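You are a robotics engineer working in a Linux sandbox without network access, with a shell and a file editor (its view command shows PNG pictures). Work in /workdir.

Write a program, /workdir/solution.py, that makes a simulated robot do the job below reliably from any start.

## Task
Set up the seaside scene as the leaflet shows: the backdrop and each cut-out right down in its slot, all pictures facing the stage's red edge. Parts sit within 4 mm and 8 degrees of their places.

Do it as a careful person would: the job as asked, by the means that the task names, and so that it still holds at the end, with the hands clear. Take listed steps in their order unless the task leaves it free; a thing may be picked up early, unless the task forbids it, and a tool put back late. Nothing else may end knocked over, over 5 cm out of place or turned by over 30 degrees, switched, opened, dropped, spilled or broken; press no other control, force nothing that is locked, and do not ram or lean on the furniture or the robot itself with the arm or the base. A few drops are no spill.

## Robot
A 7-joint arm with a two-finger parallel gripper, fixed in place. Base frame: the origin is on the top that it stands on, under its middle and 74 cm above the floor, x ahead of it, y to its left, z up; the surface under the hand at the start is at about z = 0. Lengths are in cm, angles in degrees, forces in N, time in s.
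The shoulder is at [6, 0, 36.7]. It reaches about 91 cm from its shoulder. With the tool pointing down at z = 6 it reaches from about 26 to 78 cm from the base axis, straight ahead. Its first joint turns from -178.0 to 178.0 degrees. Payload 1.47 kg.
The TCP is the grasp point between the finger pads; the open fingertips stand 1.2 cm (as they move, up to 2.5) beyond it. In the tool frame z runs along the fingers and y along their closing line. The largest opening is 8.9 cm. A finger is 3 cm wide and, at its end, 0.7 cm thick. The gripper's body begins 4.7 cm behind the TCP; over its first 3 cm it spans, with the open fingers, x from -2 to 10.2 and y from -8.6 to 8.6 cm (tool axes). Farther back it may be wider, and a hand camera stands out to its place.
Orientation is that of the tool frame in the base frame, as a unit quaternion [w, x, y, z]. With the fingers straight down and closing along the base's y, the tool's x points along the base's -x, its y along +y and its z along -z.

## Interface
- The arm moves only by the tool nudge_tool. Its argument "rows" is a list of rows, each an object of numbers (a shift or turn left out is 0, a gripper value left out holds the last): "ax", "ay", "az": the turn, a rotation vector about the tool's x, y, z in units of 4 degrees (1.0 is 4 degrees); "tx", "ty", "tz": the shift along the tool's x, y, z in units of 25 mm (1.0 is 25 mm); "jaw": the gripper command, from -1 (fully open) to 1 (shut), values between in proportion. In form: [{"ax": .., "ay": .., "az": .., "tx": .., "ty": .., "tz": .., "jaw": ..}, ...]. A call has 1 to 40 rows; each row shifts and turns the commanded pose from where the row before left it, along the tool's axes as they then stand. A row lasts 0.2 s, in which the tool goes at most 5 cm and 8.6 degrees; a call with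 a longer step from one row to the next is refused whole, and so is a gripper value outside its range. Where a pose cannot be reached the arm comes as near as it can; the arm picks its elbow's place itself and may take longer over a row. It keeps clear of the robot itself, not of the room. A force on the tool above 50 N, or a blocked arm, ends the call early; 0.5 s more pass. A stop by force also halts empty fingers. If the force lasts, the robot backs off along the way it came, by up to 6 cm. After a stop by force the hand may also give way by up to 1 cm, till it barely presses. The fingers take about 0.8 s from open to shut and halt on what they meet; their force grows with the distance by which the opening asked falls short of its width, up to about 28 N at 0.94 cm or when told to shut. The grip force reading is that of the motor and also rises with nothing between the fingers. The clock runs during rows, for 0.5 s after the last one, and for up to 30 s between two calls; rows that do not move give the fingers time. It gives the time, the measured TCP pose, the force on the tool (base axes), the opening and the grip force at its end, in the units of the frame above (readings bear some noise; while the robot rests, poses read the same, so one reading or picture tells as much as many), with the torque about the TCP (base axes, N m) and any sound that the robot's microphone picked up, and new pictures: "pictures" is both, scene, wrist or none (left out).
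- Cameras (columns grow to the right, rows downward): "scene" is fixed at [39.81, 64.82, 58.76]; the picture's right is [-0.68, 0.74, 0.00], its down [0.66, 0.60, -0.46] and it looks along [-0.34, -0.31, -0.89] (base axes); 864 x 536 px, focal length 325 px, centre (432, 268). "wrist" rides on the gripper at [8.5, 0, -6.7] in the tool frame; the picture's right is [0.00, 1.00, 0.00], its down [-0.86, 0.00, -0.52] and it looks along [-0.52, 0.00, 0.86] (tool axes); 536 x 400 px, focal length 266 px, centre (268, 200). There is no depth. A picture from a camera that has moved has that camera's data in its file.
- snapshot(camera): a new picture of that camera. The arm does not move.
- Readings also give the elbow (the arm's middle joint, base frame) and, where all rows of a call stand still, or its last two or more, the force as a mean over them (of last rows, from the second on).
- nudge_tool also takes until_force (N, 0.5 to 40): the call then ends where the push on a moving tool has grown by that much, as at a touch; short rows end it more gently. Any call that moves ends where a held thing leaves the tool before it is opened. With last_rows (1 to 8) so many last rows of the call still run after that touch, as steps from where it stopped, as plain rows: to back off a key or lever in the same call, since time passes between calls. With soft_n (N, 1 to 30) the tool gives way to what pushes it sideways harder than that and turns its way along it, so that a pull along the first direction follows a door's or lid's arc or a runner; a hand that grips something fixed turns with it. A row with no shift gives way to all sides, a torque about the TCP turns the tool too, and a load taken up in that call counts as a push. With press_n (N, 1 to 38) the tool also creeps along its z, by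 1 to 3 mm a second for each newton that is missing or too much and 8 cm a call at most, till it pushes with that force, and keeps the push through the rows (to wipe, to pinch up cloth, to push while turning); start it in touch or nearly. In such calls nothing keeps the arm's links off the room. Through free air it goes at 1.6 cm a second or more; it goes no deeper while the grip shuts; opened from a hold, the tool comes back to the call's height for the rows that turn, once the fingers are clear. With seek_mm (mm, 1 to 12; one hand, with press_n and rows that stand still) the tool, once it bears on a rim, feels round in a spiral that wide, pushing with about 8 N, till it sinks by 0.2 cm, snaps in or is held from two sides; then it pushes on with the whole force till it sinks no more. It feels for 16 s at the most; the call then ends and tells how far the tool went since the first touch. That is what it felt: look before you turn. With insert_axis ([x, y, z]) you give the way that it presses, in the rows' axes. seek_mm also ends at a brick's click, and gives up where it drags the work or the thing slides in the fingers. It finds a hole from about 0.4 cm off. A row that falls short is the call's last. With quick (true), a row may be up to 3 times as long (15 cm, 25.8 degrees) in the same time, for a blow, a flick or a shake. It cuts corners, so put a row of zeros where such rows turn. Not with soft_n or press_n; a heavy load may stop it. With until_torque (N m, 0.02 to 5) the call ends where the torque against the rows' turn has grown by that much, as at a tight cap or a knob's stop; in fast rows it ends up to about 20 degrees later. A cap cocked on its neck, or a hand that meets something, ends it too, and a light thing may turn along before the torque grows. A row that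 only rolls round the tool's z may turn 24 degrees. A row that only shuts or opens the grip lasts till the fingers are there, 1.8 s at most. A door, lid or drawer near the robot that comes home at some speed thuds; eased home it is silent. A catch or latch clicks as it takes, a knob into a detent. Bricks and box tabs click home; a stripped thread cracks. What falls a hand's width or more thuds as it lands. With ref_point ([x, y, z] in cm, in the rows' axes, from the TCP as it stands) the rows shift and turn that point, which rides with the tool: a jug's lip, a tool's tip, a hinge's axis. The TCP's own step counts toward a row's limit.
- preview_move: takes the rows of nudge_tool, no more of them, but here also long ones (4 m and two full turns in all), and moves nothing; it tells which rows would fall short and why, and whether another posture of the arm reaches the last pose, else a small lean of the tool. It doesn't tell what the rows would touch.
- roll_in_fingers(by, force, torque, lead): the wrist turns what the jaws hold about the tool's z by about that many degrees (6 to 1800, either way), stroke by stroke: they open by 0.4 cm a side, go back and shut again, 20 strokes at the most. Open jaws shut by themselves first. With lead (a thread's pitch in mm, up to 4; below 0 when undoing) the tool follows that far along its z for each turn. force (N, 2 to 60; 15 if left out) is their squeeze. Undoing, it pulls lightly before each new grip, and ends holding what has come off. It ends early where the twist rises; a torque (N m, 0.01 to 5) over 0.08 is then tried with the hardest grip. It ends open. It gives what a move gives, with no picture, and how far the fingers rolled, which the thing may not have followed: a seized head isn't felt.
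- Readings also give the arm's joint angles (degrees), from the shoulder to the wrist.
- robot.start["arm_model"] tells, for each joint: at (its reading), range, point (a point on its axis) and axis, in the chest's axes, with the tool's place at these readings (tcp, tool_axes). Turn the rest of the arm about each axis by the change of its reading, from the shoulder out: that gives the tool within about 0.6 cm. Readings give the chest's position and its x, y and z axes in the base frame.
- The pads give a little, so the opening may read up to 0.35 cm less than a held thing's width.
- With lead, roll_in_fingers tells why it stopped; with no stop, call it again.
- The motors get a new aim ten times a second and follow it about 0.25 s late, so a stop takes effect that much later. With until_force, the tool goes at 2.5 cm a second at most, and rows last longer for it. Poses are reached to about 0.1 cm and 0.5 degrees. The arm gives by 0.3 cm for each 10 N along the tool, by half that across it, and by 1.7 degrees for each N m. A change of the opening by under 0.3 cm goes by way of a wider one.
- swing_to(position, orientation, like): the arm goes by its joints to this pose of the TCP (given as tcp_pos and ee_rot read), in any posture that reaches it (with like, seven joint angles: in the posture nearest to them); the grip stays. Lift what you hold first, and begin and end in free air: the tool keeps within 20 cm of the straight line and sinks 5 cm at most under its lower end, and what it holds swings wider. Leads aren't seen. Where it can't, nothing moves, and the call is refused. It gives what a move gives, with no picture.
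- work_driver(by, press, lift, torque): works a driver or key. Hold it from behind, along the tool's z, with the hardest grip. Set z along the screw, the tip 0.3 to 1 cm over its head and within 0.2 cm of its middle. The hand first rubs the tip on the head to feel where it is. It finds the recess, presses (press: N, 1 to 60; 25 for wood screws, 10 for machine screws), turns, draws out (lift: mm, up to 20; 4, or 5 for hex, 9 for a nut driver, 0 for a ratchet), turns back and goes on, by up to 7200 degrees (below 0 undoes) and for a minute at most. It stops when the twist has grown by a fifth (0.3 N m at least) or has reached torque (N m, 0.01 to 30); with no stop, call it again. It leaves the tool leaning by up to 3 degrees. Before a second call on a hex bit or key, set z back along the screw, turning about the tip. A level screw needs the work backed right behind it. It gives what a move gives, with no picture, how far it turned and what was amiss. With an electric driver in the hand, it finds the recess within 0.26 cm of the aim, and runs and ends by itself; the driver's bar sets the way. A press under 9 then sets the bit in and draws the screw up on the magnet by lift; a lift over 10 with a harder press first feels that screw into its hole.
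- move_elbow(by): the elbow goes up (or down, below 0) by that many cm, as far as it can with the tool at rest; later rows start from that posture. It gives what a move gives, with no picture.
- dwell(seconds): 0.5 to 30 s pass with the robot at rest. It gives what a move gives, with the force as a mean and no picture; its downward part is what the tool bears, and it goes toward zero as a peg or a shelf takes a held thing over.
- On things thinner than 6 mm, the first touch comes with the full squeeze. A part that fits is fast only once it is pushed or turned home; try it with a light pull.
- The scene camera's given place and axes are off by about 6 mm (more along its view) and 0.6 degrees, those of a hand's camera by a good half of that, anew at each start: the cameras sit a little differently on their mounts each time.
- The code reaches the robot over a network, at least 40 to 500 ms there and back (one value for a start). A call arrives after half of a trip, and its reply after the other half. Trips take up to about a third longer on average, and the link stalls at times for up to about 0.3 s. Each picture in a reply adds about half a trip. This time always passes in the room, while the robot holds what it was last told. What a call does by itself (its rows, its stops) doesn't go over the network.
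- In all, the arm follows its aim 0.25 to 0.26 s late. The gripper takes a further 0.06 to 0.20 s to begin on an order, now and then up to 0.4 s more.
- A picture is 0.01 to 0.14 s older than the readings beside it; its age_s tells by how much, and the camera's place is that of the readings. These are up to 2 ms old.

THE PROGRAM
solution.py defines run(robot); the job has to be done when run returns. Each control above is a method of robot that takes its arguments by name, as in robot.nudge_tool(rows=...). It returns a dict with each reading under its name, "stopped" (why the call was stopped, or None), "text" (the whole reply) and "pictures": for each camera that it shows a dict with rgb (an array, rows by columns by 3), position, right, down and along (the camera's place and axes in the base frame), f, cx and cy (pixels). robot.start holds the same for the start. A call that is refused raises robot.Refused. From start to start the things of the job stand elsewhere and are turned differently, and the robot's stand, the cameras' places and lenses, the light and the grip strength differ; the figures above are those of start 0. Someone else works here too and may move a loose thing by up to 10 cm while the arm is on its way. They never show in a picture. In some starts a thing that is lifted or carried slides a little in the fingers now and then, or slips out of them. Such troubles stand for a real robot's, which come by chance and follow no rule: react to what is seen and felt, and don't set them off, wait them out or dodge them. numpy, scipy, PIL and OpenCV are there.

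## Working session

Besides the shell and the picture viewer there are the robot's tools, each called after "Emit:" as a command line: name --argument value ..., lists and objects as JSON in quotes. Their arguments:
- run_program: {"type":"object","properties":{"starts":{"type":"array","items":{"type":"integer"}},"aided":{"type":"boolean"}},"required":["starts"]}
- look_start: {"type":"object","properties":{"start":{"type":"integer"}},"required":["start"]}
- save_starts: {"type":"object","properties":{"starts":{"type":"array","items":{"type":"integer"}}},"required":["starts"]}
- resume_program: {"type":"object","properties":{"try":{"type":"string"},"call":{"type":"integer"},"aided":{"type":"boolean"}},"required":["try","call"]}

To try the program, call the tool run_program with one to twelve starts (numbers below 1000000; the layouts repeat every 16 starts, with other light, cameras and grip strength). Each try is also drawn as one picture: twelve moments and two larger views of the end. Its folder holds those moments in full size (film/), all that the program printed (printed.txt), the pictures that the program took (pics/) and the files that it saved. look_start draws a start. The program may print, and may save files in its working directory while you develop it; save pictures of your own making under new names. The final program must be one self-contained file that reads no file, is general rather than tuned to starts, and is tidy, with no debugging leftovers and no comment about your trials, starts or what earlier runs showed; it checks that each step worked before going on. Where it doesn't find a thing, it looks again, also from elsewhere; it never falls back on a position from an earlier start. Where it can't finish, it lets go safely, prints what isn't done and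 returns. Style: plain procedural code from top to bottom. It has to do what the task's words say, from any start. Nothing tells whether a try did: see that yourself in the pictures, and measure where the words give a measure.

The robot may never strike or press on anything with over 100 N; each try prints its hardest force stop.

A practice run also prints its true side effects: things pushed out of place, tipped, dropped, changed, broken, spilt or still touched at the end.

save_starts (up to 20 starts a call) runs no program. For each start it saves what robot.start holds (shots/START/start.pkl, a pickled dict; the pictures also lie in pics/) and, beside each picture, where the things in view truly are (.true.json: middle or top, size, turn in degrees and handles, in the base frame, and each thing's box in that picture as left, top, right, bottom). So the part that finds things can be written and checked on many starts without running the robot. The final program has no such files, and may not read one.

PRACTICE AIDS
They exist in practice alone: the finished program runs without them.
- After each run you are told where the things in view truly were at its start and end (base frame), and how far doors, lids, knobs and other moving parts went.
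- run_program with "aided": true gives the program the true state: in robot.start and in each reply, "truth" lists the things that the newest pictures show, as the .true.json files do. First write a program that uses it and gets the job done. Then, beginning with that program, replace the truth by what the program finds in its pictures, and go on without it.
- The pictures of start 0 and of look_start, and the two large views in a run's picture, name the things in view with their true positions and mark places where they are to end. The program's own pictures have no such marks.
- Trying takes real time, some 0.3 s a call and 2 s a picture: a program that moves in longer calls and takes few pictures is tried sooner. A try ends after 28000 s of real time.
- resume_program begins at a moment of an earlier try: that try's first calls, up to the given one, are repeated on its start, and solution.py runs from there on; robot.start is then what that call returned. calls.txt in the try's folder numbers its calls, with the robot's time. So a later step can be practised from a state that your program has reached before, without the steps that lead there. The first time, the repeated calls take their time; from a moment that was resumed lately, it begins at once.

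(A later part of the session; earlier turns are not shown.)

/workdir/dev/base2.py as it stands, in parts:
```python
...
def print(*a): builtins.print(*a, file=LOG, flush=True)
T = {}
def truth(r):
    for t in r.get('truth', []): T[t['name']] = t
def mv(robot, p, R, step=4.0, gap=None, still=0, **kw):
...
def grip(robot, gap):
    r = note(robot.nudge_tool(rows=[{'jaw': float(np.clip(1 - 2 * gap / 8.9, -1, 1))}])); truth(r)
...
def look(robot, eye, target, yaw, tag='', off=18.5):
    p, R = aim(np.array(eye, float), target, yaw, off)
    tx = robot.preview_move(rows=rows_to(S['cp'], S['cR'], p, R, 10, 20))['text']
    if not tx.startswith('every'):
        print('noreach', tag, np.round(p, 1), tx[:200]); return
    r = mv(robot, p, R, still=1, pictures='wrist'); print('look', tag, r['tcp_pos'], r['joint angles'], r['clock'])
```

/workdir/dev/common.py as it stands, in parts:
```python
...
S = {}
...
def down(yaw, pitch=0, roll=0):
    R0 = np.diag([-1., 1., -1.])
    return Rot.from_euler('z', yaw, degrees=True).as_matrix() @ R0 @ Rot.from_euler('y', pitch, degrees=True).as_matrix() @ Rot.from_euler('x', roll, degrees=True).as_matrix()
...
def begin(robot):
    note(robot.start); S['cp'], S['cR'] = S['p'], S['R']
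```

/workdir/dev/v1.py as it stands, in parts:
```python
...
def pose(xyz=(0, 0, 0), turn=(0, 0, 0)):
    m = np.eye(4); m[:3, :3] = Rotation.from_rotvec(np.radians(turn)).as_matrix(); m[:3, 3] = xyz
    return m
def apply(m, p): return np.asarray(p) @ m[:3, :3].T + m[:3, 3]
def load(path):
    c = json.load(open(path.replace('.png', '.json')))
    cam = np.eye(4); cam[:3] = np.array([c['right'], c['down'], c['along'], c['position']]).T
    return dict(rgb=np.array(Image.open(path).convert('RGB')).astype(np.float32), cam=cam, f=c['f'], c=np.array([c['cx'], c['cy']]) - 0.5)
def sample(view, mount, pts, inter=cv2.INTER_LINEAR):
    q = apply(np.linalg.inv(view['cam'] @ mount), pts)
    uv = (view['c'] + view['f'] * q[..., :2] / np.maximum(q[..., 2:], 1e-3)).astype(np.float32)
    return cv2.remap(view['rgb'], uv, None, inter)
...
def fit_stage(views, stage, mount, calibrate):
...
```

View /tmp/m1.png

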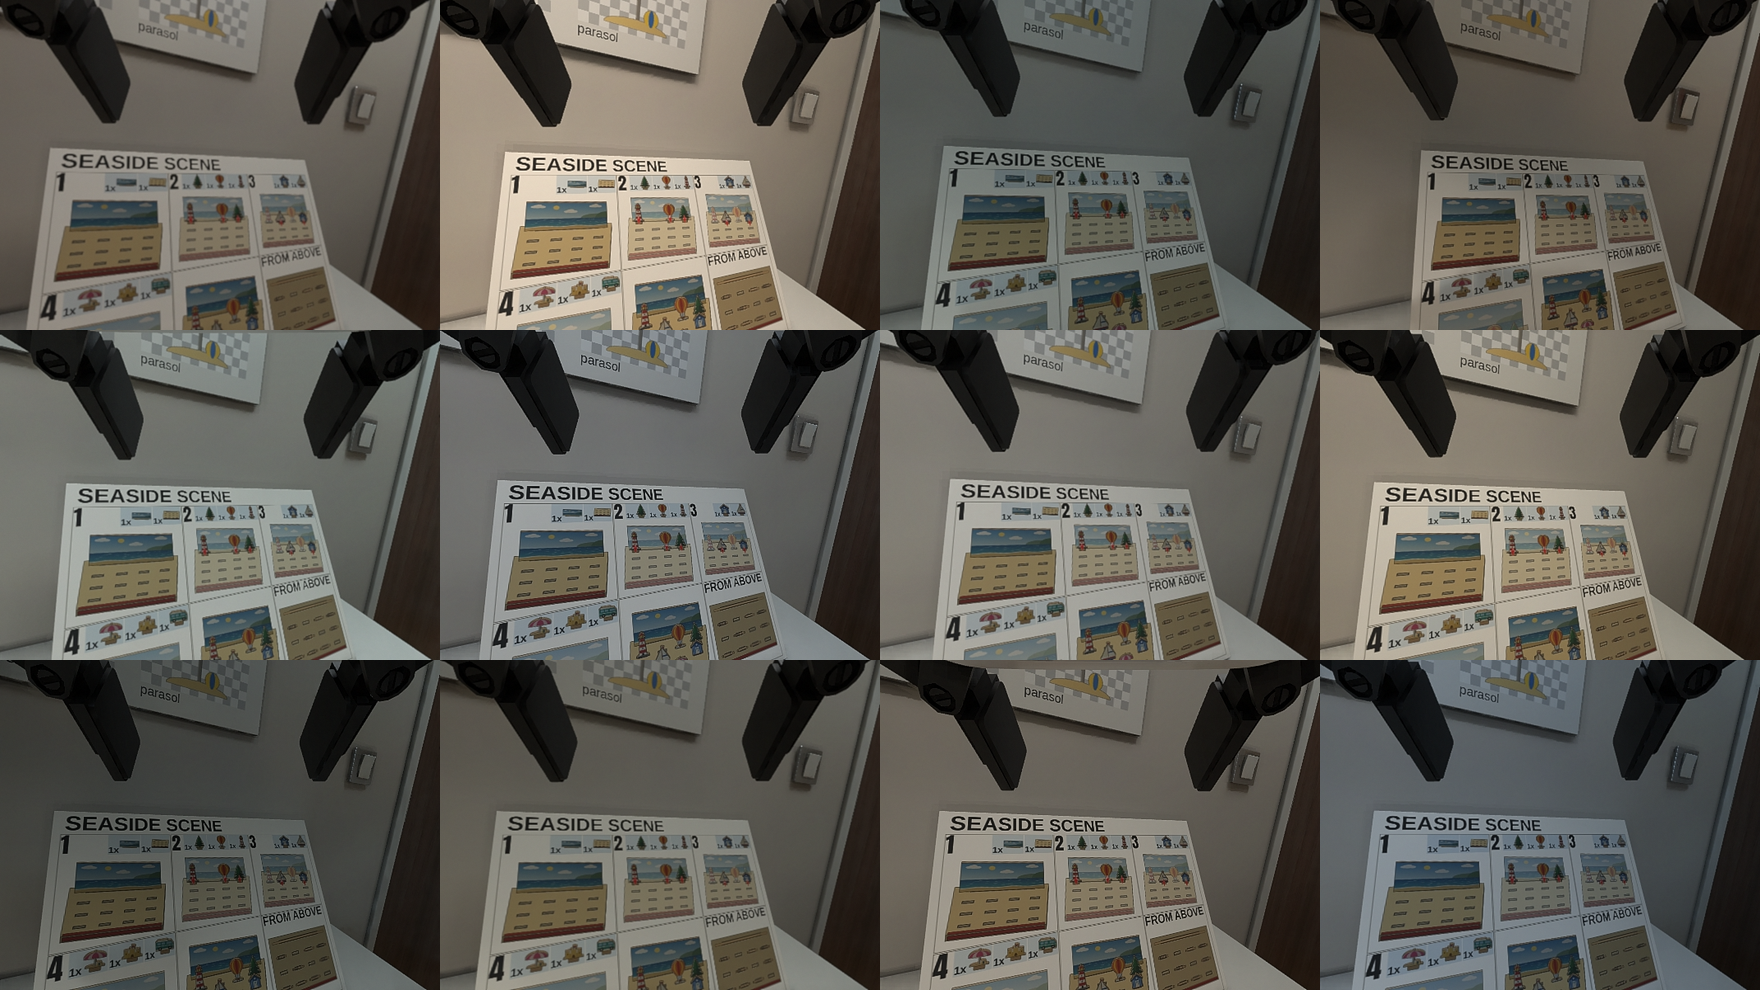

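```bash
cd /workdir; cat > dev/exp_drop.py <<'E'
def take(robot, name):
    t0 = T[name]; c = np.array(t0['centre']); foot, top = t0['foot_top_z']
    R = down(-90, 18 if c[1] > 66 else 0)
    if 'boat' in name: c[1] -= 0.1
    g = np.array([c[0], c[1], top - (1.5 if 'backdrop' in name else 0.3)]); hi = 22
    mv(robot, [g[0], g[1] - 3, hi], R, gap=1.6); mv(robot, g + [0, 0, 4], R); mv(robot, g + [0, 0, 3], R); mv(robot, g, R, step=1)
    grip(robot, -1); tab = S['R'].T @ (np.array([c[0], c[1], foot]) - S['p'])
    mv(robot, g + [0, 0, 3], R, step=0.7); mv(robot, [g[0], g[1] - 2, hi], R)
    return R, tab
def put(robot, name, dx, dy):
    R, tab = take(robot, name)
    st = np.array(T['slotted stage']['centre'])
    t = np.array([st[0] + dx, st[1] + dy, 3.3]) - R @ tab
    mv(robot, [t[0], t[1], 22], R); mv(robot, t + [0, 0, 2], R)
    for o in [(0, 0), (0, 0.15), (0, -0.15), (0.15, 0), (-0.15, 0)]:
        mv(robot, t + [*o, 0.5], R); mv(robot, t + [o[0], o[1], -1.3], R, step=0.3, until_force=6)
        if S['p'][2] < t[2] - 0.8: break
    grip(robot, 1.4); mv(robot, [t[0], t[1], 24], R); print(T[name])
def drop(robot, name, x, y, z, lean, yaw):
    R, tab = take(robot, name)
    st = np.array(T['slotted stage']['centre'])
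    Q = Rot.from_euler('yz', [lean, yaw], degrees=True).as_matrix() @ R
    t = np.array([st[0] + x, st[1] + y, z + 0.8]) - Q @ tab
    mv(robot, [t[0], t[1], 24], Q); mv(robot, t + [0, 0, 1], Q, until_force=5)
    grip(robot, 3); mv(robot, S['p'] + [0, 0, 12], Q); print(T[name])
def run(robot):
    begin(robot); truth(robot.start)
    seed = int(abs(S['p'][0]) * 100); rng = np.random.default_rng(seed); print('seed', seed)
    mv(robot, [22, 40, 36], down(0), pictures='both', gap=1.6)
    st = np.array(T['slotted stage']['centre']) + [0, 0, 1.1]
    for i, (e, yaw) in enumerate([((-8, -4, 25), 25), ((6, 6, 25), -40), ((2, 10, 23), -150), ((-13, 6, 23), -90)]):
        look(robot, st + e, st, yaw, f'cal{i}')
    def survey(tag):
        for e, t in [((-16, 8, 26), (-2, 0, 0)), ((-2, 14, 28), (-2, 0, 0)), ((-14, 24, 26), (-2, 20, 0)), ((0, 28, 26), (-2, 20, 0)), ((-12, -6, 26), (-2, -20, 0)), ((2, -6, 28), (-2, -20, 0))]:
            look(robot, st + e, st + t, -90, tag)
        for n in T: print('TRUE', T[n])
    if seed == 535:
        put(robot, 'pine tree cut-out', -2, 10.5); put(robot, 'parasol cut-out', -2, -3.5)
        mv(robot, st + [-12, 0, 28], down(0), gap=8.9)
        look(robot, st + [-18, 10.5, 11], st + [-2, 10.5, 4.5], 0, 'front', off=14); look(robot, st + [-16, -3.5, 9], st + [-2, -3.5, 3], 0, 'front', off=14)
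        mv(robot, st + [-12, 0, 28], down(0), gap=1.6); look(robot, st + [-8, 0, 28], st, 0, 'stage')
        mv(robot, st + [-5, 0, 30], down(-90), pictures='both')
        drop(robot, 'seaside backdrop', 11, 10, 3.3, 20, 0); survey('a')
        names = ['balloon', 'lighthouse', 'sailing boat', 'beach hut', 'camper van']
    else:
        put(robot, 'seaside backdrop', 8, 0)
        names = ['balloon', 'lighthouse', 'sailing boat', 'beach hut', 'camper van', 'sandcastle', 'parasol', 'pine tree']
    spots = [(0, 9), (-1, 0), (-2, -9), (-1, -17), (-1, 17), (-8, -5), (-9, 24), (-2, 27)]
    for n, (x, y) in zip(names, spots):
        drop(robot, n + ' cut-out', x + rng.uniform(-1, 1), y + rng.uniform(-1, 1), 3.3, rng.choice([-20, 20]), rng.uniform(-25, 25))
    survey('b')
E
cat dev/common.py dev/base2.py dev/exp_drop.py > solution.py
```

```text
(no output)
```

Emit:
run_program --starts '[8,9,12]' --aided true

```text
start 8: the program ran to its end; ended at 208 s after 138 calls; force stops 0; side effects: none; picture: runs/014_start8/film.png
truly, at the start (base frame, cm): seaside backdrop middle [39.0, 61.0, 8.5], turned -90.0 degrees; lighthouse cut-out middle [29.5, 14.0, 6.8], turned -90.0 degrees; balloon cut-out middle [27.5, 64.5, 6.7], turned -90.0 degrees; pine tree cut-out middle [27.5, 72.0, 6.4], turned -90.0 degrees; sailing boat cut-out middle [29.5, 21.6, 5.5], turned -90.0 degrees; beach hut cut-out middle [19.5, 21.5, 5.0], turned -90.0 degrees; camper van cut-out middle [18.5, 64.5, 4.1], turned -90.0 degrees; sandcastle cut-out middle [19.5, 14.0, 4.2], turned -90.0 degrees; parasol cut-out middle [18.5, 72.0, 4.7], turned -90.0 degrees; slotted stage middle [24.0, 43.0, 2.2], turned -90.0 degrees; cut-out board middle [27.5, 43.0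, 2.1], turned -90.0 degrees
truly, at the end (base frame, cm): seaside backdrop middle [42.1, 53.1, 2.4], turned -90.0 degrees; lighthouse cut-out middle [16.3, 48.1, 3.6], turned -94.0 degrees; balloon cut-out middle [22.9, 51.9, 8.7], turned -97.0 degrees; pine tree cut-out middle [21.7, 53.5, 7.0], turned -90.0 degrees; sailing boat cut-out middle [15.7, 34.7, 3.6], turned -98.0 degrees; beach hut cut-out middle [25.2, 21.8, 1.4], turned -147.0 degrees; camper van cut-out middle [21.3, 66.3, 2.5], turned 151.0 degrees; sandcastle cut-out middle [19.5, 14.0, 4.2], turned -90.0 degrees; parasol cut-out middle [22.0, 39.5, 5.3], turned -90.0 degrees; slotted stage middle [24.0, 43.0, 2.2], turned -90.0 degrees; cut-out board middle [27.5, 43.0, 2.1], turned -90.0 degrees; seaside scene leaflet middle [54.0, 8.5, 13.3], turned -90.0 degrees

start 9: the program ran to its end; ended at 243 s after 122 calls; force stops 0; side effects: none; picture: runs/014_start9/film.png
truly, at the start (base frame, cm): seaside backdrop middle [39.0, 61.0, 8.5], turned -90.0 degrees; lighthouse cut-out middle [29.5, 14.0, 6.8], turned -90.0 degrees; balloon cut-out middle [27.5, 64.5, 6.7], turned -90.0 degrees; pine tree cut-out middle [27.5, 72.0, 6.4], turned -90.0 degrees; sailing boat cut-out middle [29.5, 21.6, 5.5], turned -90.0 degrees; beach hut cut-out middle [19.5, 21.5, 5.0], turned -90.0 degrees; camper van cut-out middle [18.5, 64.5, 4.1], turned -90.0 degrees; sandcastle cut-out middle [19.5, 14.0, 4.2], turned -90.0 degrees; parasol cut-out middle [18.5, 72.0, 4.7], turned -90.0 degrees; slotted stage middle [24.0, 43.0, 2.2], turned -90.0 degrees; cut-out board middle [27.5, 43.0, 2.1], turned -90.0 degrees
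truly, at the end (base frame, cm): seaside backdrop middle [32.3, 43.0, 9.1], turned -90.0 degrees; lighthouse cut-out middle [16.8, 41.7, 3.6], turned -76.0 degrees; balloon cut-out middle [25.8, 51.3, 3.6], turned -109.0 degrees; pine tree cut-out middle [25.9, 66.3, 2.9], turned -129.0 degrees; sailing boat cut-out middle [16.3, 32.2, 3.6], turned -60.0 degrees; beach hut cut-out middle [26.4, 27.1, 3.1], turned 151.0 degrees; camper van cut-out middle [22.2, 60.8, 3.9], turned -91.0 degrees; sandcastle cut-out middle [7.3, 35.5, 0.3], turned -36.0 degrees; parasol cut-out middle [15.7, 61.8, 3.8], turned -88.0 degrees; slotted stage middle [24.0, 43.0, 2.2], turned -90.0 degrees; cut-out board middle [27.5, 43.0, 2.1], turned -90.0 degrees; seaside scene leaflet middle [54.0, 8.5, 13.3], turned -90.0 degrees

start 12: the program ran to its end; ended at 208 s after 124 calls; force stops 0; side effects: none; picture: runs/014_start12/film.png
truly, at the start (base frame, cm): seaside backdrop middle [39.0, 61.0, 8.5], turned -90.0 degrees; lighthouse cut-out middle [29.5, 14.0, 6.8], turned -90.0 degrees; balloon cut-out middle [27.5, 64.5, 6.7], turned -90.0 degrees; pine tree cut-out middle [27.5, 72.0, 6.4], turned -90.0 degrees; sailing boat cut-out middle [29.5, 21.6, 5.5], turned -90.0 degrees; beach hut cut-out middle [19.5, 21.5, 5.0], turned -90.0 degrees; camper van cut-out middle [18.5, 64.5, 4.1], turned -90.0 degrees; sandcastle cut-out middle [19.5, 14.0, 4.2], turned -90.0 degrees; parasol cut-out middle [18.5, 72.0, 4.7], turned -90.0 degrees
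truly, at the end (base frame, cm): seaside backdrop middle [32.3, 42.9, 9.1], turned -90.0 degrees; lighthouse cut-out middle [16.8, 42.8, 3.6], turned -88.0 degrees; balloon cut-out middle [25.9, 51.7, 3.6], turned -105.0 degrees; pine tree cut-out middle [19.2, 67.3, 3.2], turned -63.0 degrees; sailing boat cut-out middle [26.8, 36.0, 3.6], turned -73.0 degrees; beach hut cut-out middle [26.6, 25.5, 2.8], turned -82.0 degrees; camper van cut-out middle [21.4, 62.9, 4.0], turned -64.0 degrees; sandcastle cut-out middle [19.2, 38.8, 3.9], turned -84.0 degrees; parasol cut-out middle [18.5, 72.1, 4.7], turned -90.0 degrees; slotted stage middle [24.0, 43.0, 2.2], turned -90.0 degrees; cut-out board middle [27.5, 43.0, 2.1], turned -90.0 degrees; seaside scene leaflet middle [54.0, 8.5, 13.3], turned -90.0 degrees
```

```bash
cd /workdir; for s in 8 9 12; do ls runs/014_start$s/pics | grep wrist.png | cut -c1-3 | tr '\n' ' '; echo; done; grep -c . runs/014_start8/log.txt; grep -E 'look|noreach' runs/014_start8/log.txt | cut -d' ' -f1,2 | tr '\n' ' '; python3 - <<'E'
from PIL import Image
import glob
W=Image.new('RGB',(3*590,3*440))
for r,s in enumerate((8,9,12)):
    fs=sorted(glob.glob(f'runs/014_start{s}/pics/*_wrist.png'))[-6:]
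    for k,f in enumerate([fs[1],fs[3],fs[5]]): W.paste(Image.open(f).resize((590,440),Image.LANCZOS),(590*k,440*r))
W.save('/tmp/m1.png')
E
```

```text
000 001 003 005 007 010 051 053 057 058 074 076 079 081 083 086 154 156 158 160 162 165 
000 001 003 005 008 010 140 142 144 146 148 151 
000 001 003 005 008 010 141 143 145 147 150 152 
58
look cal0 look cal1 look cal2 look cal3 look front look front look stage look a look a look a look a look a look a look b look b look b look b look b look b 
```

View /tmp/m1.png

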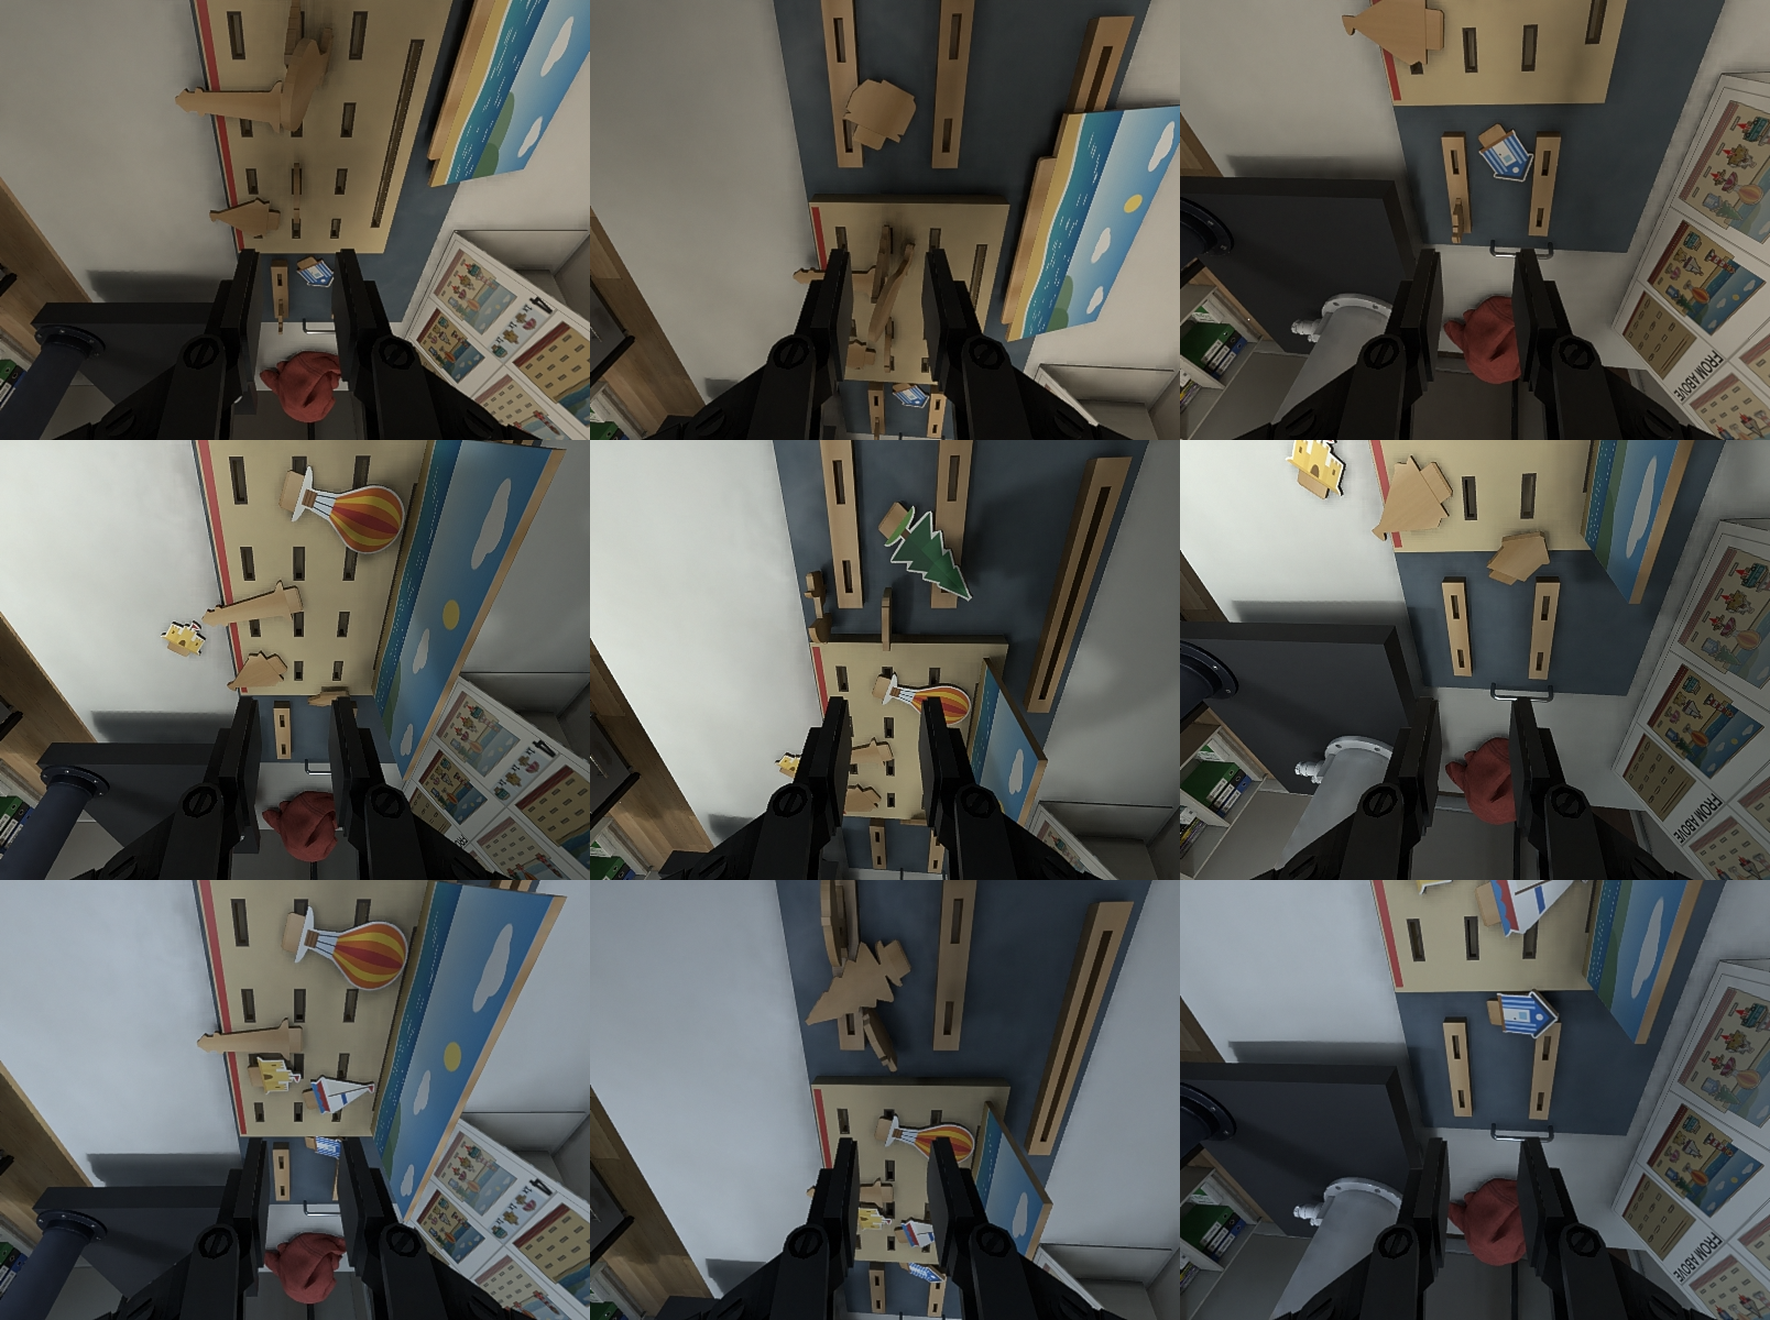

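```bash
cd /workdir; cat > dev/tex.py <<'E'
import sys; sys.path.insert(0,'dev')
from v1 import *
import pickle
def calib(d, ids):
    views = [load(f'runs/{d}/pics/{i}_wrist.png') for i in ids.split()]
    return fit_stage(views, pose((24, 43, 3.3)), np.eye(4), 1)[:2]
def rect(v, m, frame, w, lo, hi, res=0.025):
    y, z = np.meshgrid(w/2 - (np.arange(round(w/res)) + .5) * res, hi - (np.arange(round((hi-lo)/res)) + .5) * res)
    return sample(v, m, apply(frame, np.stack([0*y - 0.3, y, z], -1)), cv2.INTER_CUBIC)
out = {}
s, m = calib('012_start0', '003 005 007 010 012')
s2, m2 = calib('014_start8', '003 005 007 010')
print(s2[:3,3], m2[:3,3])
for name, d, i, x, y, lean in [('lighthouse', '012_start0', '084', -2, 10.5, 0), ('balloon', '012_start0', '086', -2, 3.5, 0), ('pine', '014_start8', '051', -2, 10.5, -2.5), ('boat', '012_start0', '091', -2, -10.5, 0),
     ('hut', '012_start0', '170', -7, 10.5, 0), ('van', '012_start0', '172', -7, 3.5, -2), ('castle', '012_start0', '174', -7, -3.5, 0), ('parasol', '014_start8', '053', -2, -3.5, 0)]:
    S_, M_ = (s, m) if '012' in d else (s2, m2)
    v = load(f'runs/{d}/pics/{i}_wrist.png')
    out[name] = rect(v, M_, S_ @ pose((x, y, 0), (0, lean, 0)), 6.5, -0.5, 10.25)
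out['backdrop'] = rect(load('runs/012_start0/pics/183_wrist.png'), m, s @ pose((15, 18, -0.6)), 28, -0.5, 13.5, 0.05)
pickle.dump(out, open('dev/tex.pkl', 'wb'))
ims = [out[k] for k in list(out)[:8]]
W = np.hstack(ims); W = np.clip(W / np.percentile(W, 99) * 255, 0, 255).astype(np.uint8)
W = cv2.resize(W, None, fx=0.9, fy=0.9)
Image.fromarray(W).save('/tmp/m1.png'); Image.fromarray(np.clip(out['backdrop'],0,255).astype(np.uint8)).save('/tmp/m2.png')
E
python3 dev/tex.py
```

```text
[24.02007455 43.12209369  3.331006  ] [-0.16208876  0.22135314  0.12549936]
```

View /tmp/m1.png

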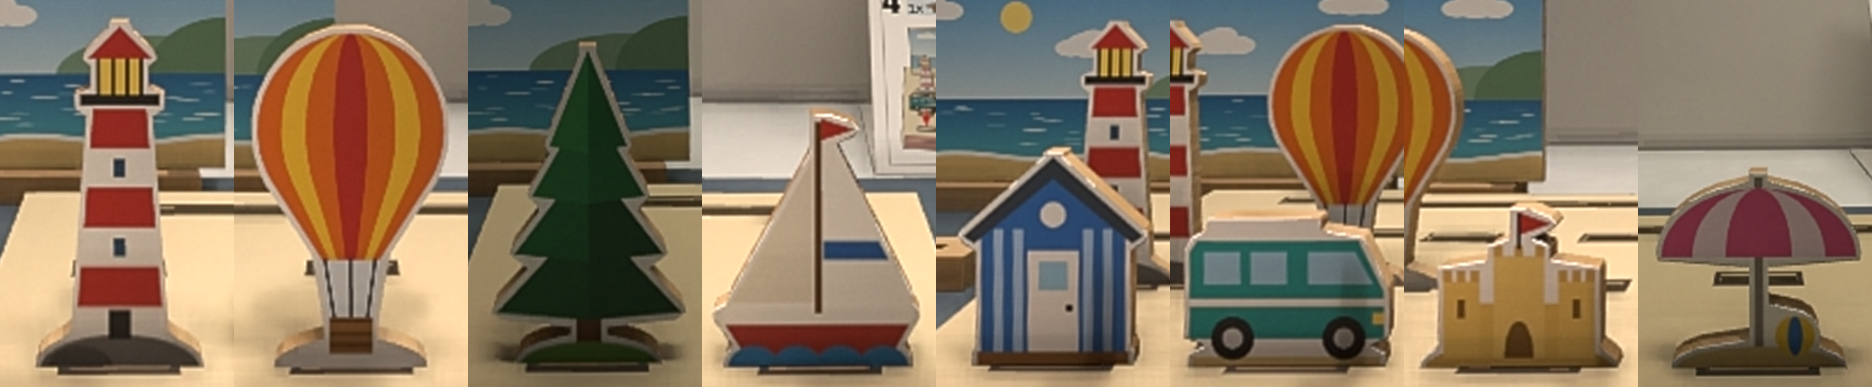

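View /tmp/m2.png

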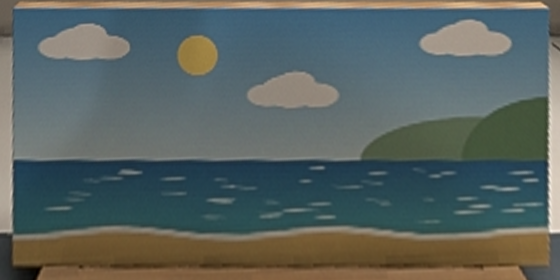

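```bash
cd /workdir; cat > /tmp/g.py <<'E'
import pickle, numpy as np, cv2
from PIL import Image
o=pickle.load(open('dev/tex.pkl','rb'))
def grid(im, top):
    im=np.clip(im/np.percentile(im[100:400,60:200],97)*235,0,255).astype(np.uint8)
    im=cv2.resize(im,None,fx=1.875,fy=1.875,interpolation=cv2.INTER_CUBIC); k=75
    ov=im.copy()
    for u in range(-3,4):
        x=int(round((3.25+u)*k)); cv2.line(ov,(x,0),(x,im.shape[0]),(0,255,255),1)
    for v in range(0,11):
        y=int(round((10.25-v)*k)); cv2.line(ov,(0,y),(im.shape[1],y),(0,255,255),1); cv2.putText(ov,str(v),(2,y-2),0,0.5,(255,0,255),2)
    return cv2.addWeighted(im,0.5,ov,0.5,0)[int((10.25-top)*k):]
n=list(o)
Image.fromarray(np.vstack([np.hstack([grid(o[k],10.25) for k in n[:4]]),np.hstack([grid(o[k],6.5) for k in n[4:8]])])).save('/tmp/m1.png')
E
python3 /tmp/g.py
```

```text
(no output)
```

View /tmp/m1.png

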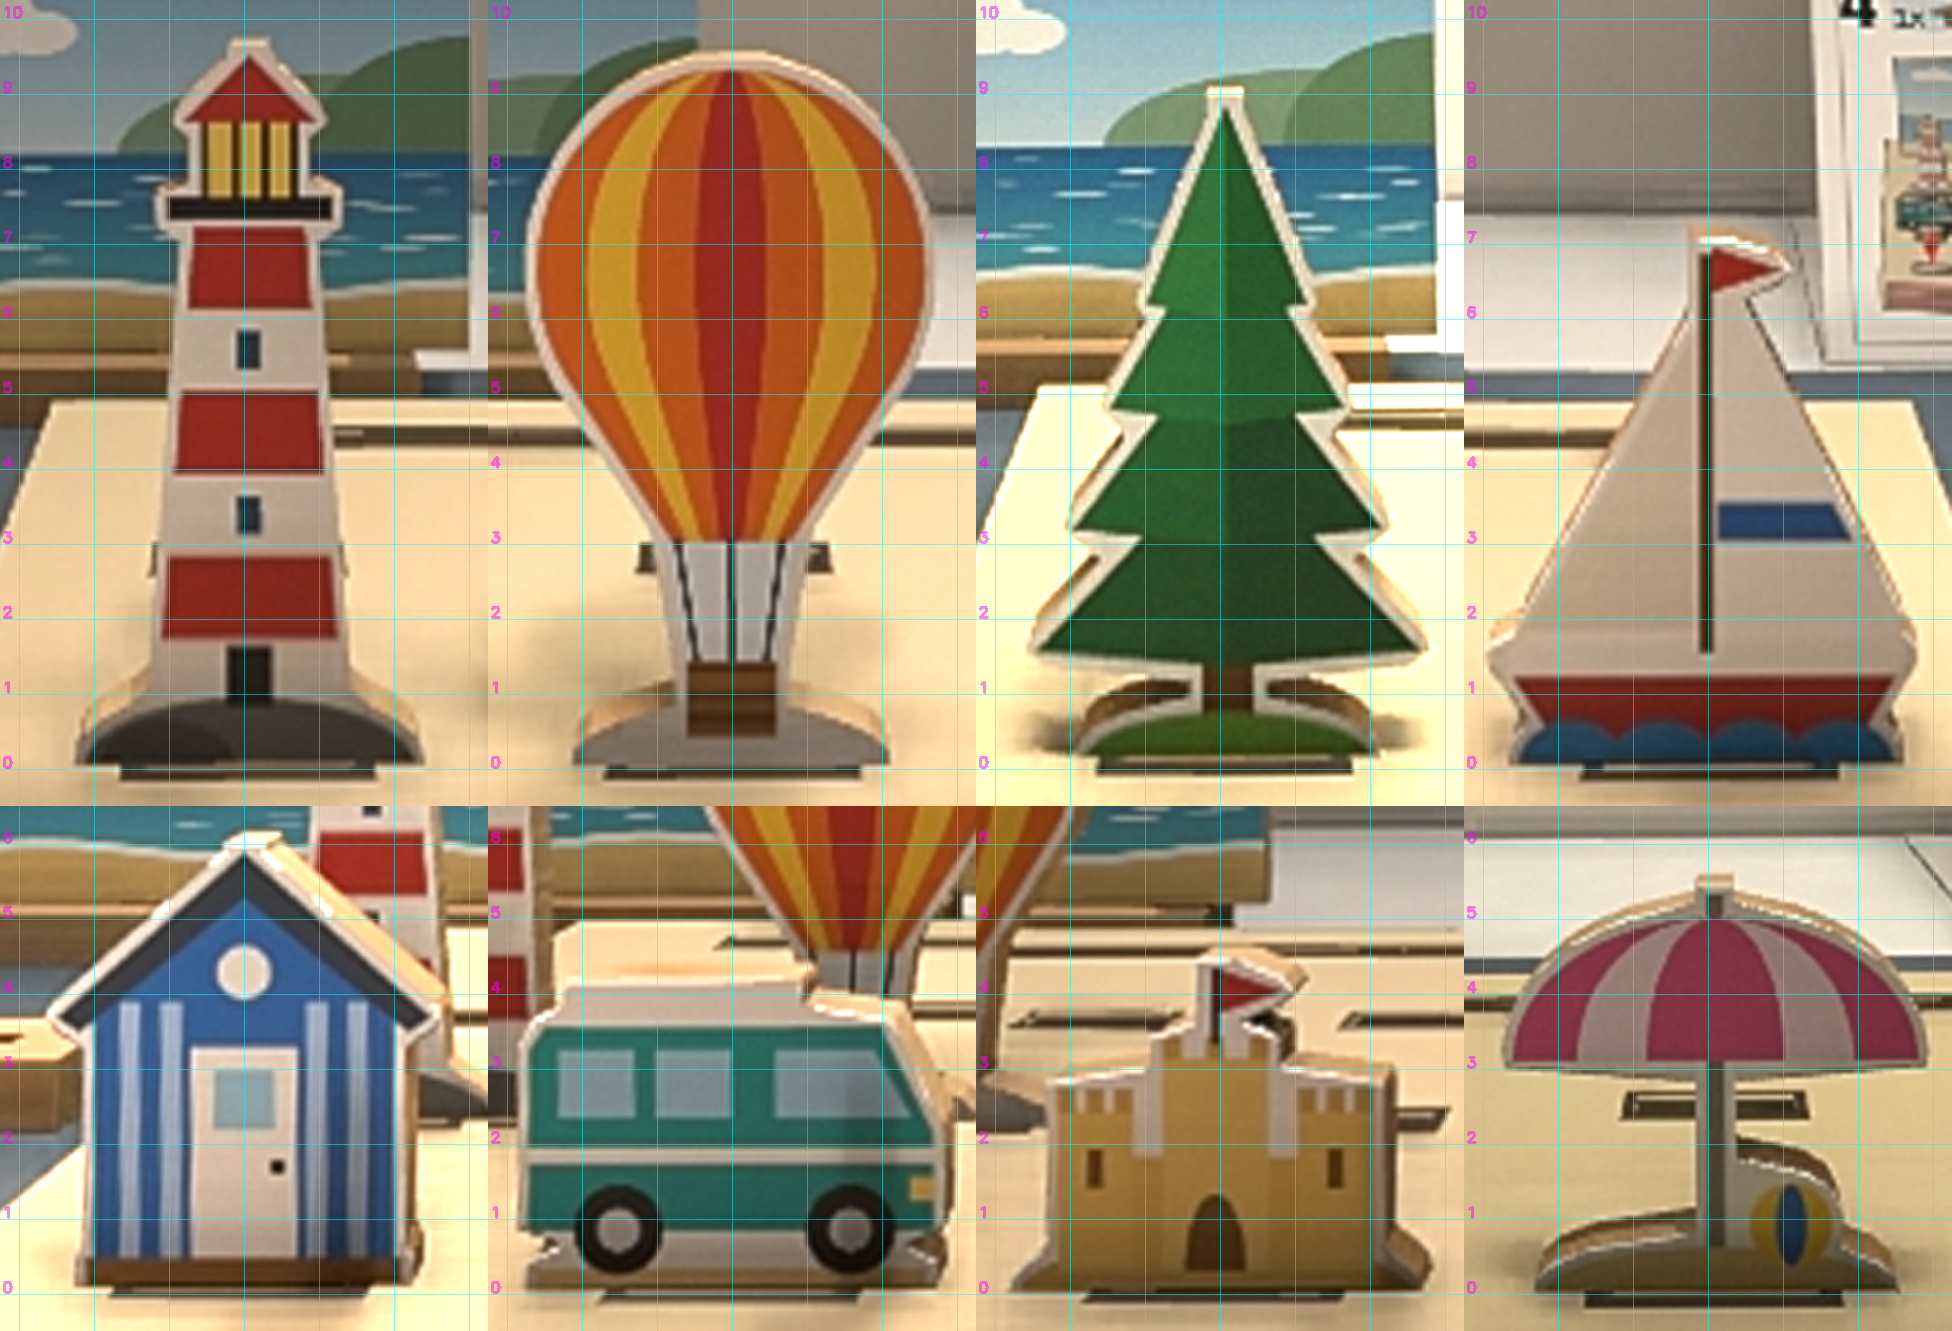

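```bash
cd /workdir; cat > dev/prints.py <<'E'
# Shapes in mm, as seen from the front, from the middle of the line where the part meets its tab. The first
# shape of a part is its outline. "|" starts a right half that is mirrored, "o" an oval (middle, half axes).
PRINTS = {
    "backdrop": """white | 135,0 135,130; sky | 135,53 135,130; haze | 135,53 135,85; sea | 135,17 135,53
        sand | 135,0 135,17; hill 41,53 50,65 75,72 100,74 115,82 135,85 135,53; yellow o -42,105 10,10
        white o -98,111 22,8; white o 6,87 22,8; white o 93,113 22,8""",
    "lighthouse": """white | 23.5,0 22,4 18,7 13,10 9.5,71 12,71 12,77 8,77 8,85 10,86 1.5,97
        black | 22.5,0 20,4 13,7.5 0,9; black | 3,8 3,16; red | 11.5,17 11,28; red | 10,39 9.5,50
        red | 8,61 7.5,72; black | 11,72 11,76; sand | 6.5,76 6.5,86; red | 8.5,86 0,95""",
    "balloon": """white | 21,0 20,3 15,5.5 7.5,7.5 7.5,13 10,30 24.5,52 27,60 27.5,67 26,76 21.5,84 15,90 5,94.5
        orange | 8,30 22.5,52 26,64 24.5,75 20,83 14,89 3,93; yellow | 6,30 16,52 19.5,65 17.5,78 12,88 3,92
        orange | 4,30 11,52 12.5,65 11.5,78 2,92; red | 1.5,30 4.5,60 4,80 1,92; brown | 6,4 6,14""",
    "pine tree": """white | 20.5,0 19,3 13,6 5,7.5 5,11 27,13 27,15 17,27 21.5,29 21.5,31 14.5,43 16.5,46 11,58 12,61 2,89
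        green | 3,12.5 25.5,14 11.5,29 20.5,30 9,46 15.5,46 8,60 10.5,60 0,86.5; hill | 19,0 17,3 10,5.5 0,6
        brown | 3.5,6 3.5,12.5""",
    "sailing boat": """white 26,0 26,4 24,6.5 28.5,14 27.5,17 5.5,62 11,66 0,71 -2,70 -2,60 -29,16 -29,13 -24,6.5 -26,4 -26,0
        red | 21.5,4 26,12; blue | 25,0 24,4.5; blue 1.5,30 19.5,30 17,35 1.5,35; brown | 1,15 1,68
        red 1,63 9.5,66 1,69""",
    "beach hut": """white | 22.5,0 22.5,4 21.5,5 21.5,32 26.5,35.5 26,37.5 1.5,60; black | 22,33.5 25,36 0,58
        blue | 20.5,3 20.5,35 0,52; haze | 16.5,3 16.5,38; blue | 14,3 14,38; haze | 11,3 11,38; blue | 8,3 8,38
        white | 7,3 7,32; haze | 4,21 4,29; white o 0,42 3.5,3.5; brown | 21,0 21,3.5""",
    "camper van": """white 27.5,0 27.5,3.5 23.5,5.5 28.5,8 28.5,20 27,26 20,37 10,38.5 9,41.5 -22.5,41.5 -24,37 -28,33.5 -28.5,8 -23.5,5.5 -27.5,3.5 -27.5,0
        teal 27,8 27,19 25.5,25 19.5,35 -25,35 -27,32 -27,8; white | 27,17 27,19; sand | 26,0 26,3
        haze -23,23 -13,23 -13,32 -23,32; haze -10,23 0,23 0,32 -10,32; haze 6,23 23.5,23 19,32 6,32
        black o -15.5,8 6,6; black o 15.5,8 6,6; white o -15.5,8 2.7,2.7; white o 15.5,8 2.7,2.7""",
    "sandcastle": """white 27.5,0 26,3 22.5,6.5 22.5,27.5 8.5,29.5 8.5,33.5 4,36 10.5,40 0,45 -2,44 -2,36.5 -8.5,34 -8.5,29.5 -22.5,27.5 -22.5,6.5 -26,3 -27.5,0
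        sand | 26,0 21,6 21,26 11,26 11,18 7,18 7,32; brown | 4,2.5 3.5,9 0,13; brown o -16,16.5 1.2,2.7
        brown o 16,16.5 1.2,2.7; red 0,37 8.5,40 0,43""",
    "parasol": """white 24.5,0 23,3 16.5,6 16,13 11,16.5 2.5,18 2.5,28 28.5,29.5 27.5,35 23,42.5 14,49 2.5,51.5 2.5,55 -2.5,55 -2.5,51.5 -14,49 -23,42.5 -27.5,35 -28.5,29.5 -2.5,28 -2.5,8 -13,7 -22,4 -24.5,0
        pink | 27,31 26,35 21.5,42 13,47.5 0,50; white | 18.5,31 16,40 9,47 0,50; pink | 9.5,31 8,40 4.5,47 0,50
        sand | 23,0 20,3 12,5.5 0,6; yellow o 10,9 5.3,5.3; blue o 10,9 2,5; black | 0.6,6 0.6,31""",
}
def shapes(text):
    """The coloured polygons of a print, in cm."""
    for entry in text.replace("\n", ";").split(";"):
        colour, *words = entry.split()
        points = np.array([w.split(",") for w in words if "," in w], float) / 10
        if words[0] == "|":
            points = np.vstack([points, points[::-1] * [-1, 1]])
        elif words[0] == "o":
            angles = np.linspace(0, 2 * np.pi, 16, endpoint=False)
            points = points[0] + points[1] * np.column_stack([np.cos(angles), np.sin(angles)])
        yield colour, points
E
cat > /tmp/c.py <<'E'
import numpy as np, cv2, pickle
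from PIL import Image
exec(open('dev/prints.py').read())
o=pickle.load(open('dev/tex.pkl','rb'))
key={'lighthouse':('lighthouse',.08,.05),'balloon':('balloon',0,.05),'pine tree':('pine',.09,.16),'sailing boat':('boat',-.01,.05),'beach hut':('hut',0,.1),'camper van':('van',0,.05),'sandcastle':('castle',-.07,.04),'parasol':('parasol',.1,.04),'backdrop':('backdrop',0,.2)}
ims=[]
for n,(k,du,dv) in key.items():
    im=o[k]; res,w,top=(0.05,28,13.5) if k=='backdrop' else (0.025,6.5,10.25)
    lab=np.zeros(im.shape[:2],np.uint8); names=[None]
    show=np.clip(im/np.percentile(im,98)*240,0,255).astype(np.uint8)
    for c,p in shapes(PRINTS[n]):
        q=np.round(np.column_stack([(p[:,0]+du+w/2)/res,(top-p[:,1]-dv)/res])-.5).astype(np.int32)
        if c not in names: names.append(c)
        cv2.fillPoly(lab,[q],names.index(c)); cv2.polylines(show,[q],True,(0,255,0) if len(names)==2 else (255,0,255),1)
    def med(c):
        m=cv2.erode((lab==names.index(c)).astype(np.uint8),np.ones((3,3)))>0
        return np.median(im[m],0) if m.any() else np.zeros(3)
    wh=med('white')
    print(n,wh.round(),{c:tuple(int(x) for x in med(c)/wh*235) for c in names[2:]})
    if k!='backdrop': ims.append(show)
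Image.fromarray(cv2.resize(np.hstack(ims),None,fx=.9,fy=.9)).save('/tmp/m1.png')
import sys; sys.path.insert(0,'dev')
from v1 import load, sample
for f,pts in [('runs/014_start12/pics/143_wrist.png',None),('runs/014_start9/pics/142_wrist.png',None),('runs/014_start8/pics/156_wrist.png',None)]:
    v=load(f)
    P=np.array([[[16.8,42.5,3.9],[24,43,3.3],[28,43,3.3],[15,43,3.3],[14.6,47,3.3],[13.5,43,1.1],[8,45,0],[24,36,3.3]]])
    if '8/' in f: P[0,0]=[16.5,48.1,3.9]
    if '9/' in f: P[0,0]=[16.8,41.7,3.9]
    print(sample(v,np.eye(4),P)[0].round().astype(int).tolist())
E
python3 /tmp/c.py
```

```text
lighthouse [171. 152. 133.] {'black': (76, 72, 68), 'red': (174, 58, 50), 'sand': (233, 208, 101)}
balloon [150. 137. 121.] {'orange': (239, 120, 46), 'yellow': (268, 207, 69), 'red': (203, 63, 53), 'brown': (111, 78, 44)}
pine tree [96. 90. 76.] {'green': (44, 88, 54), 'hill': (61, 87, 35), 'brown': (72, 52, 28)}
sailing boat [162. 142. 119.] {'red': (129, 52, 44), 'blue': (47, 83, 127), 'brown': (99, 74, 52)}
beach hut [149. 132. 117.] {'black': (65, 75, 90), 'blue': (62, 111, 183), 'haze': (156, 196, 234), 'brown': (94, 66, 36)}
camper van [147. 134. 119.] {'teal': (53, 131, 131), 'sand': (142, 120, 84), 'haze': (154, 193, 225), 'black': (36, 34, 29)}
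sandcastle [162. 138. 117.] {'sand': (200, 174, 99), 'brown': (96, 72, 32), 'red': (162, 61, 54)}
parasol [105.  89.  80.] {'pink': (214, 99, 144), 'sand': (131, 123, 73), 'yellow': (186, 170, 54), 'blue': (53, 92, 127), 'black': (123, 125, 106)}
backdrop [153. 143. 132.] {'sky': (121, 167, 208), 'haze': (161, 188, 201), 'sea': (63, 119, 142), 'sand': (166, 139, 86), 'hill': (108, 140, 111), 'yellow': (233, 208, 120)}
[[136, 124, 100], [118, 116, 99], [123, 119, 102], [138, 121, 96], [129, 61, 63], [78, 77, 71], [159, 171, 180], [53, 87, 126]]
[[152, 132, 96], [137, 129, 100], [130, 122, 94], [132, 61, 56], [149, 72, 67], [63, 64, 58], [184, 188, 181], [144, 135, 105]]
[[120, 98, 67], [96, 84, 59], [100, 86, 61], [98, 36, 30], [85, 33, 26], [41, 38, 32], [135, 131, 119], [100, 86, 61]]
```

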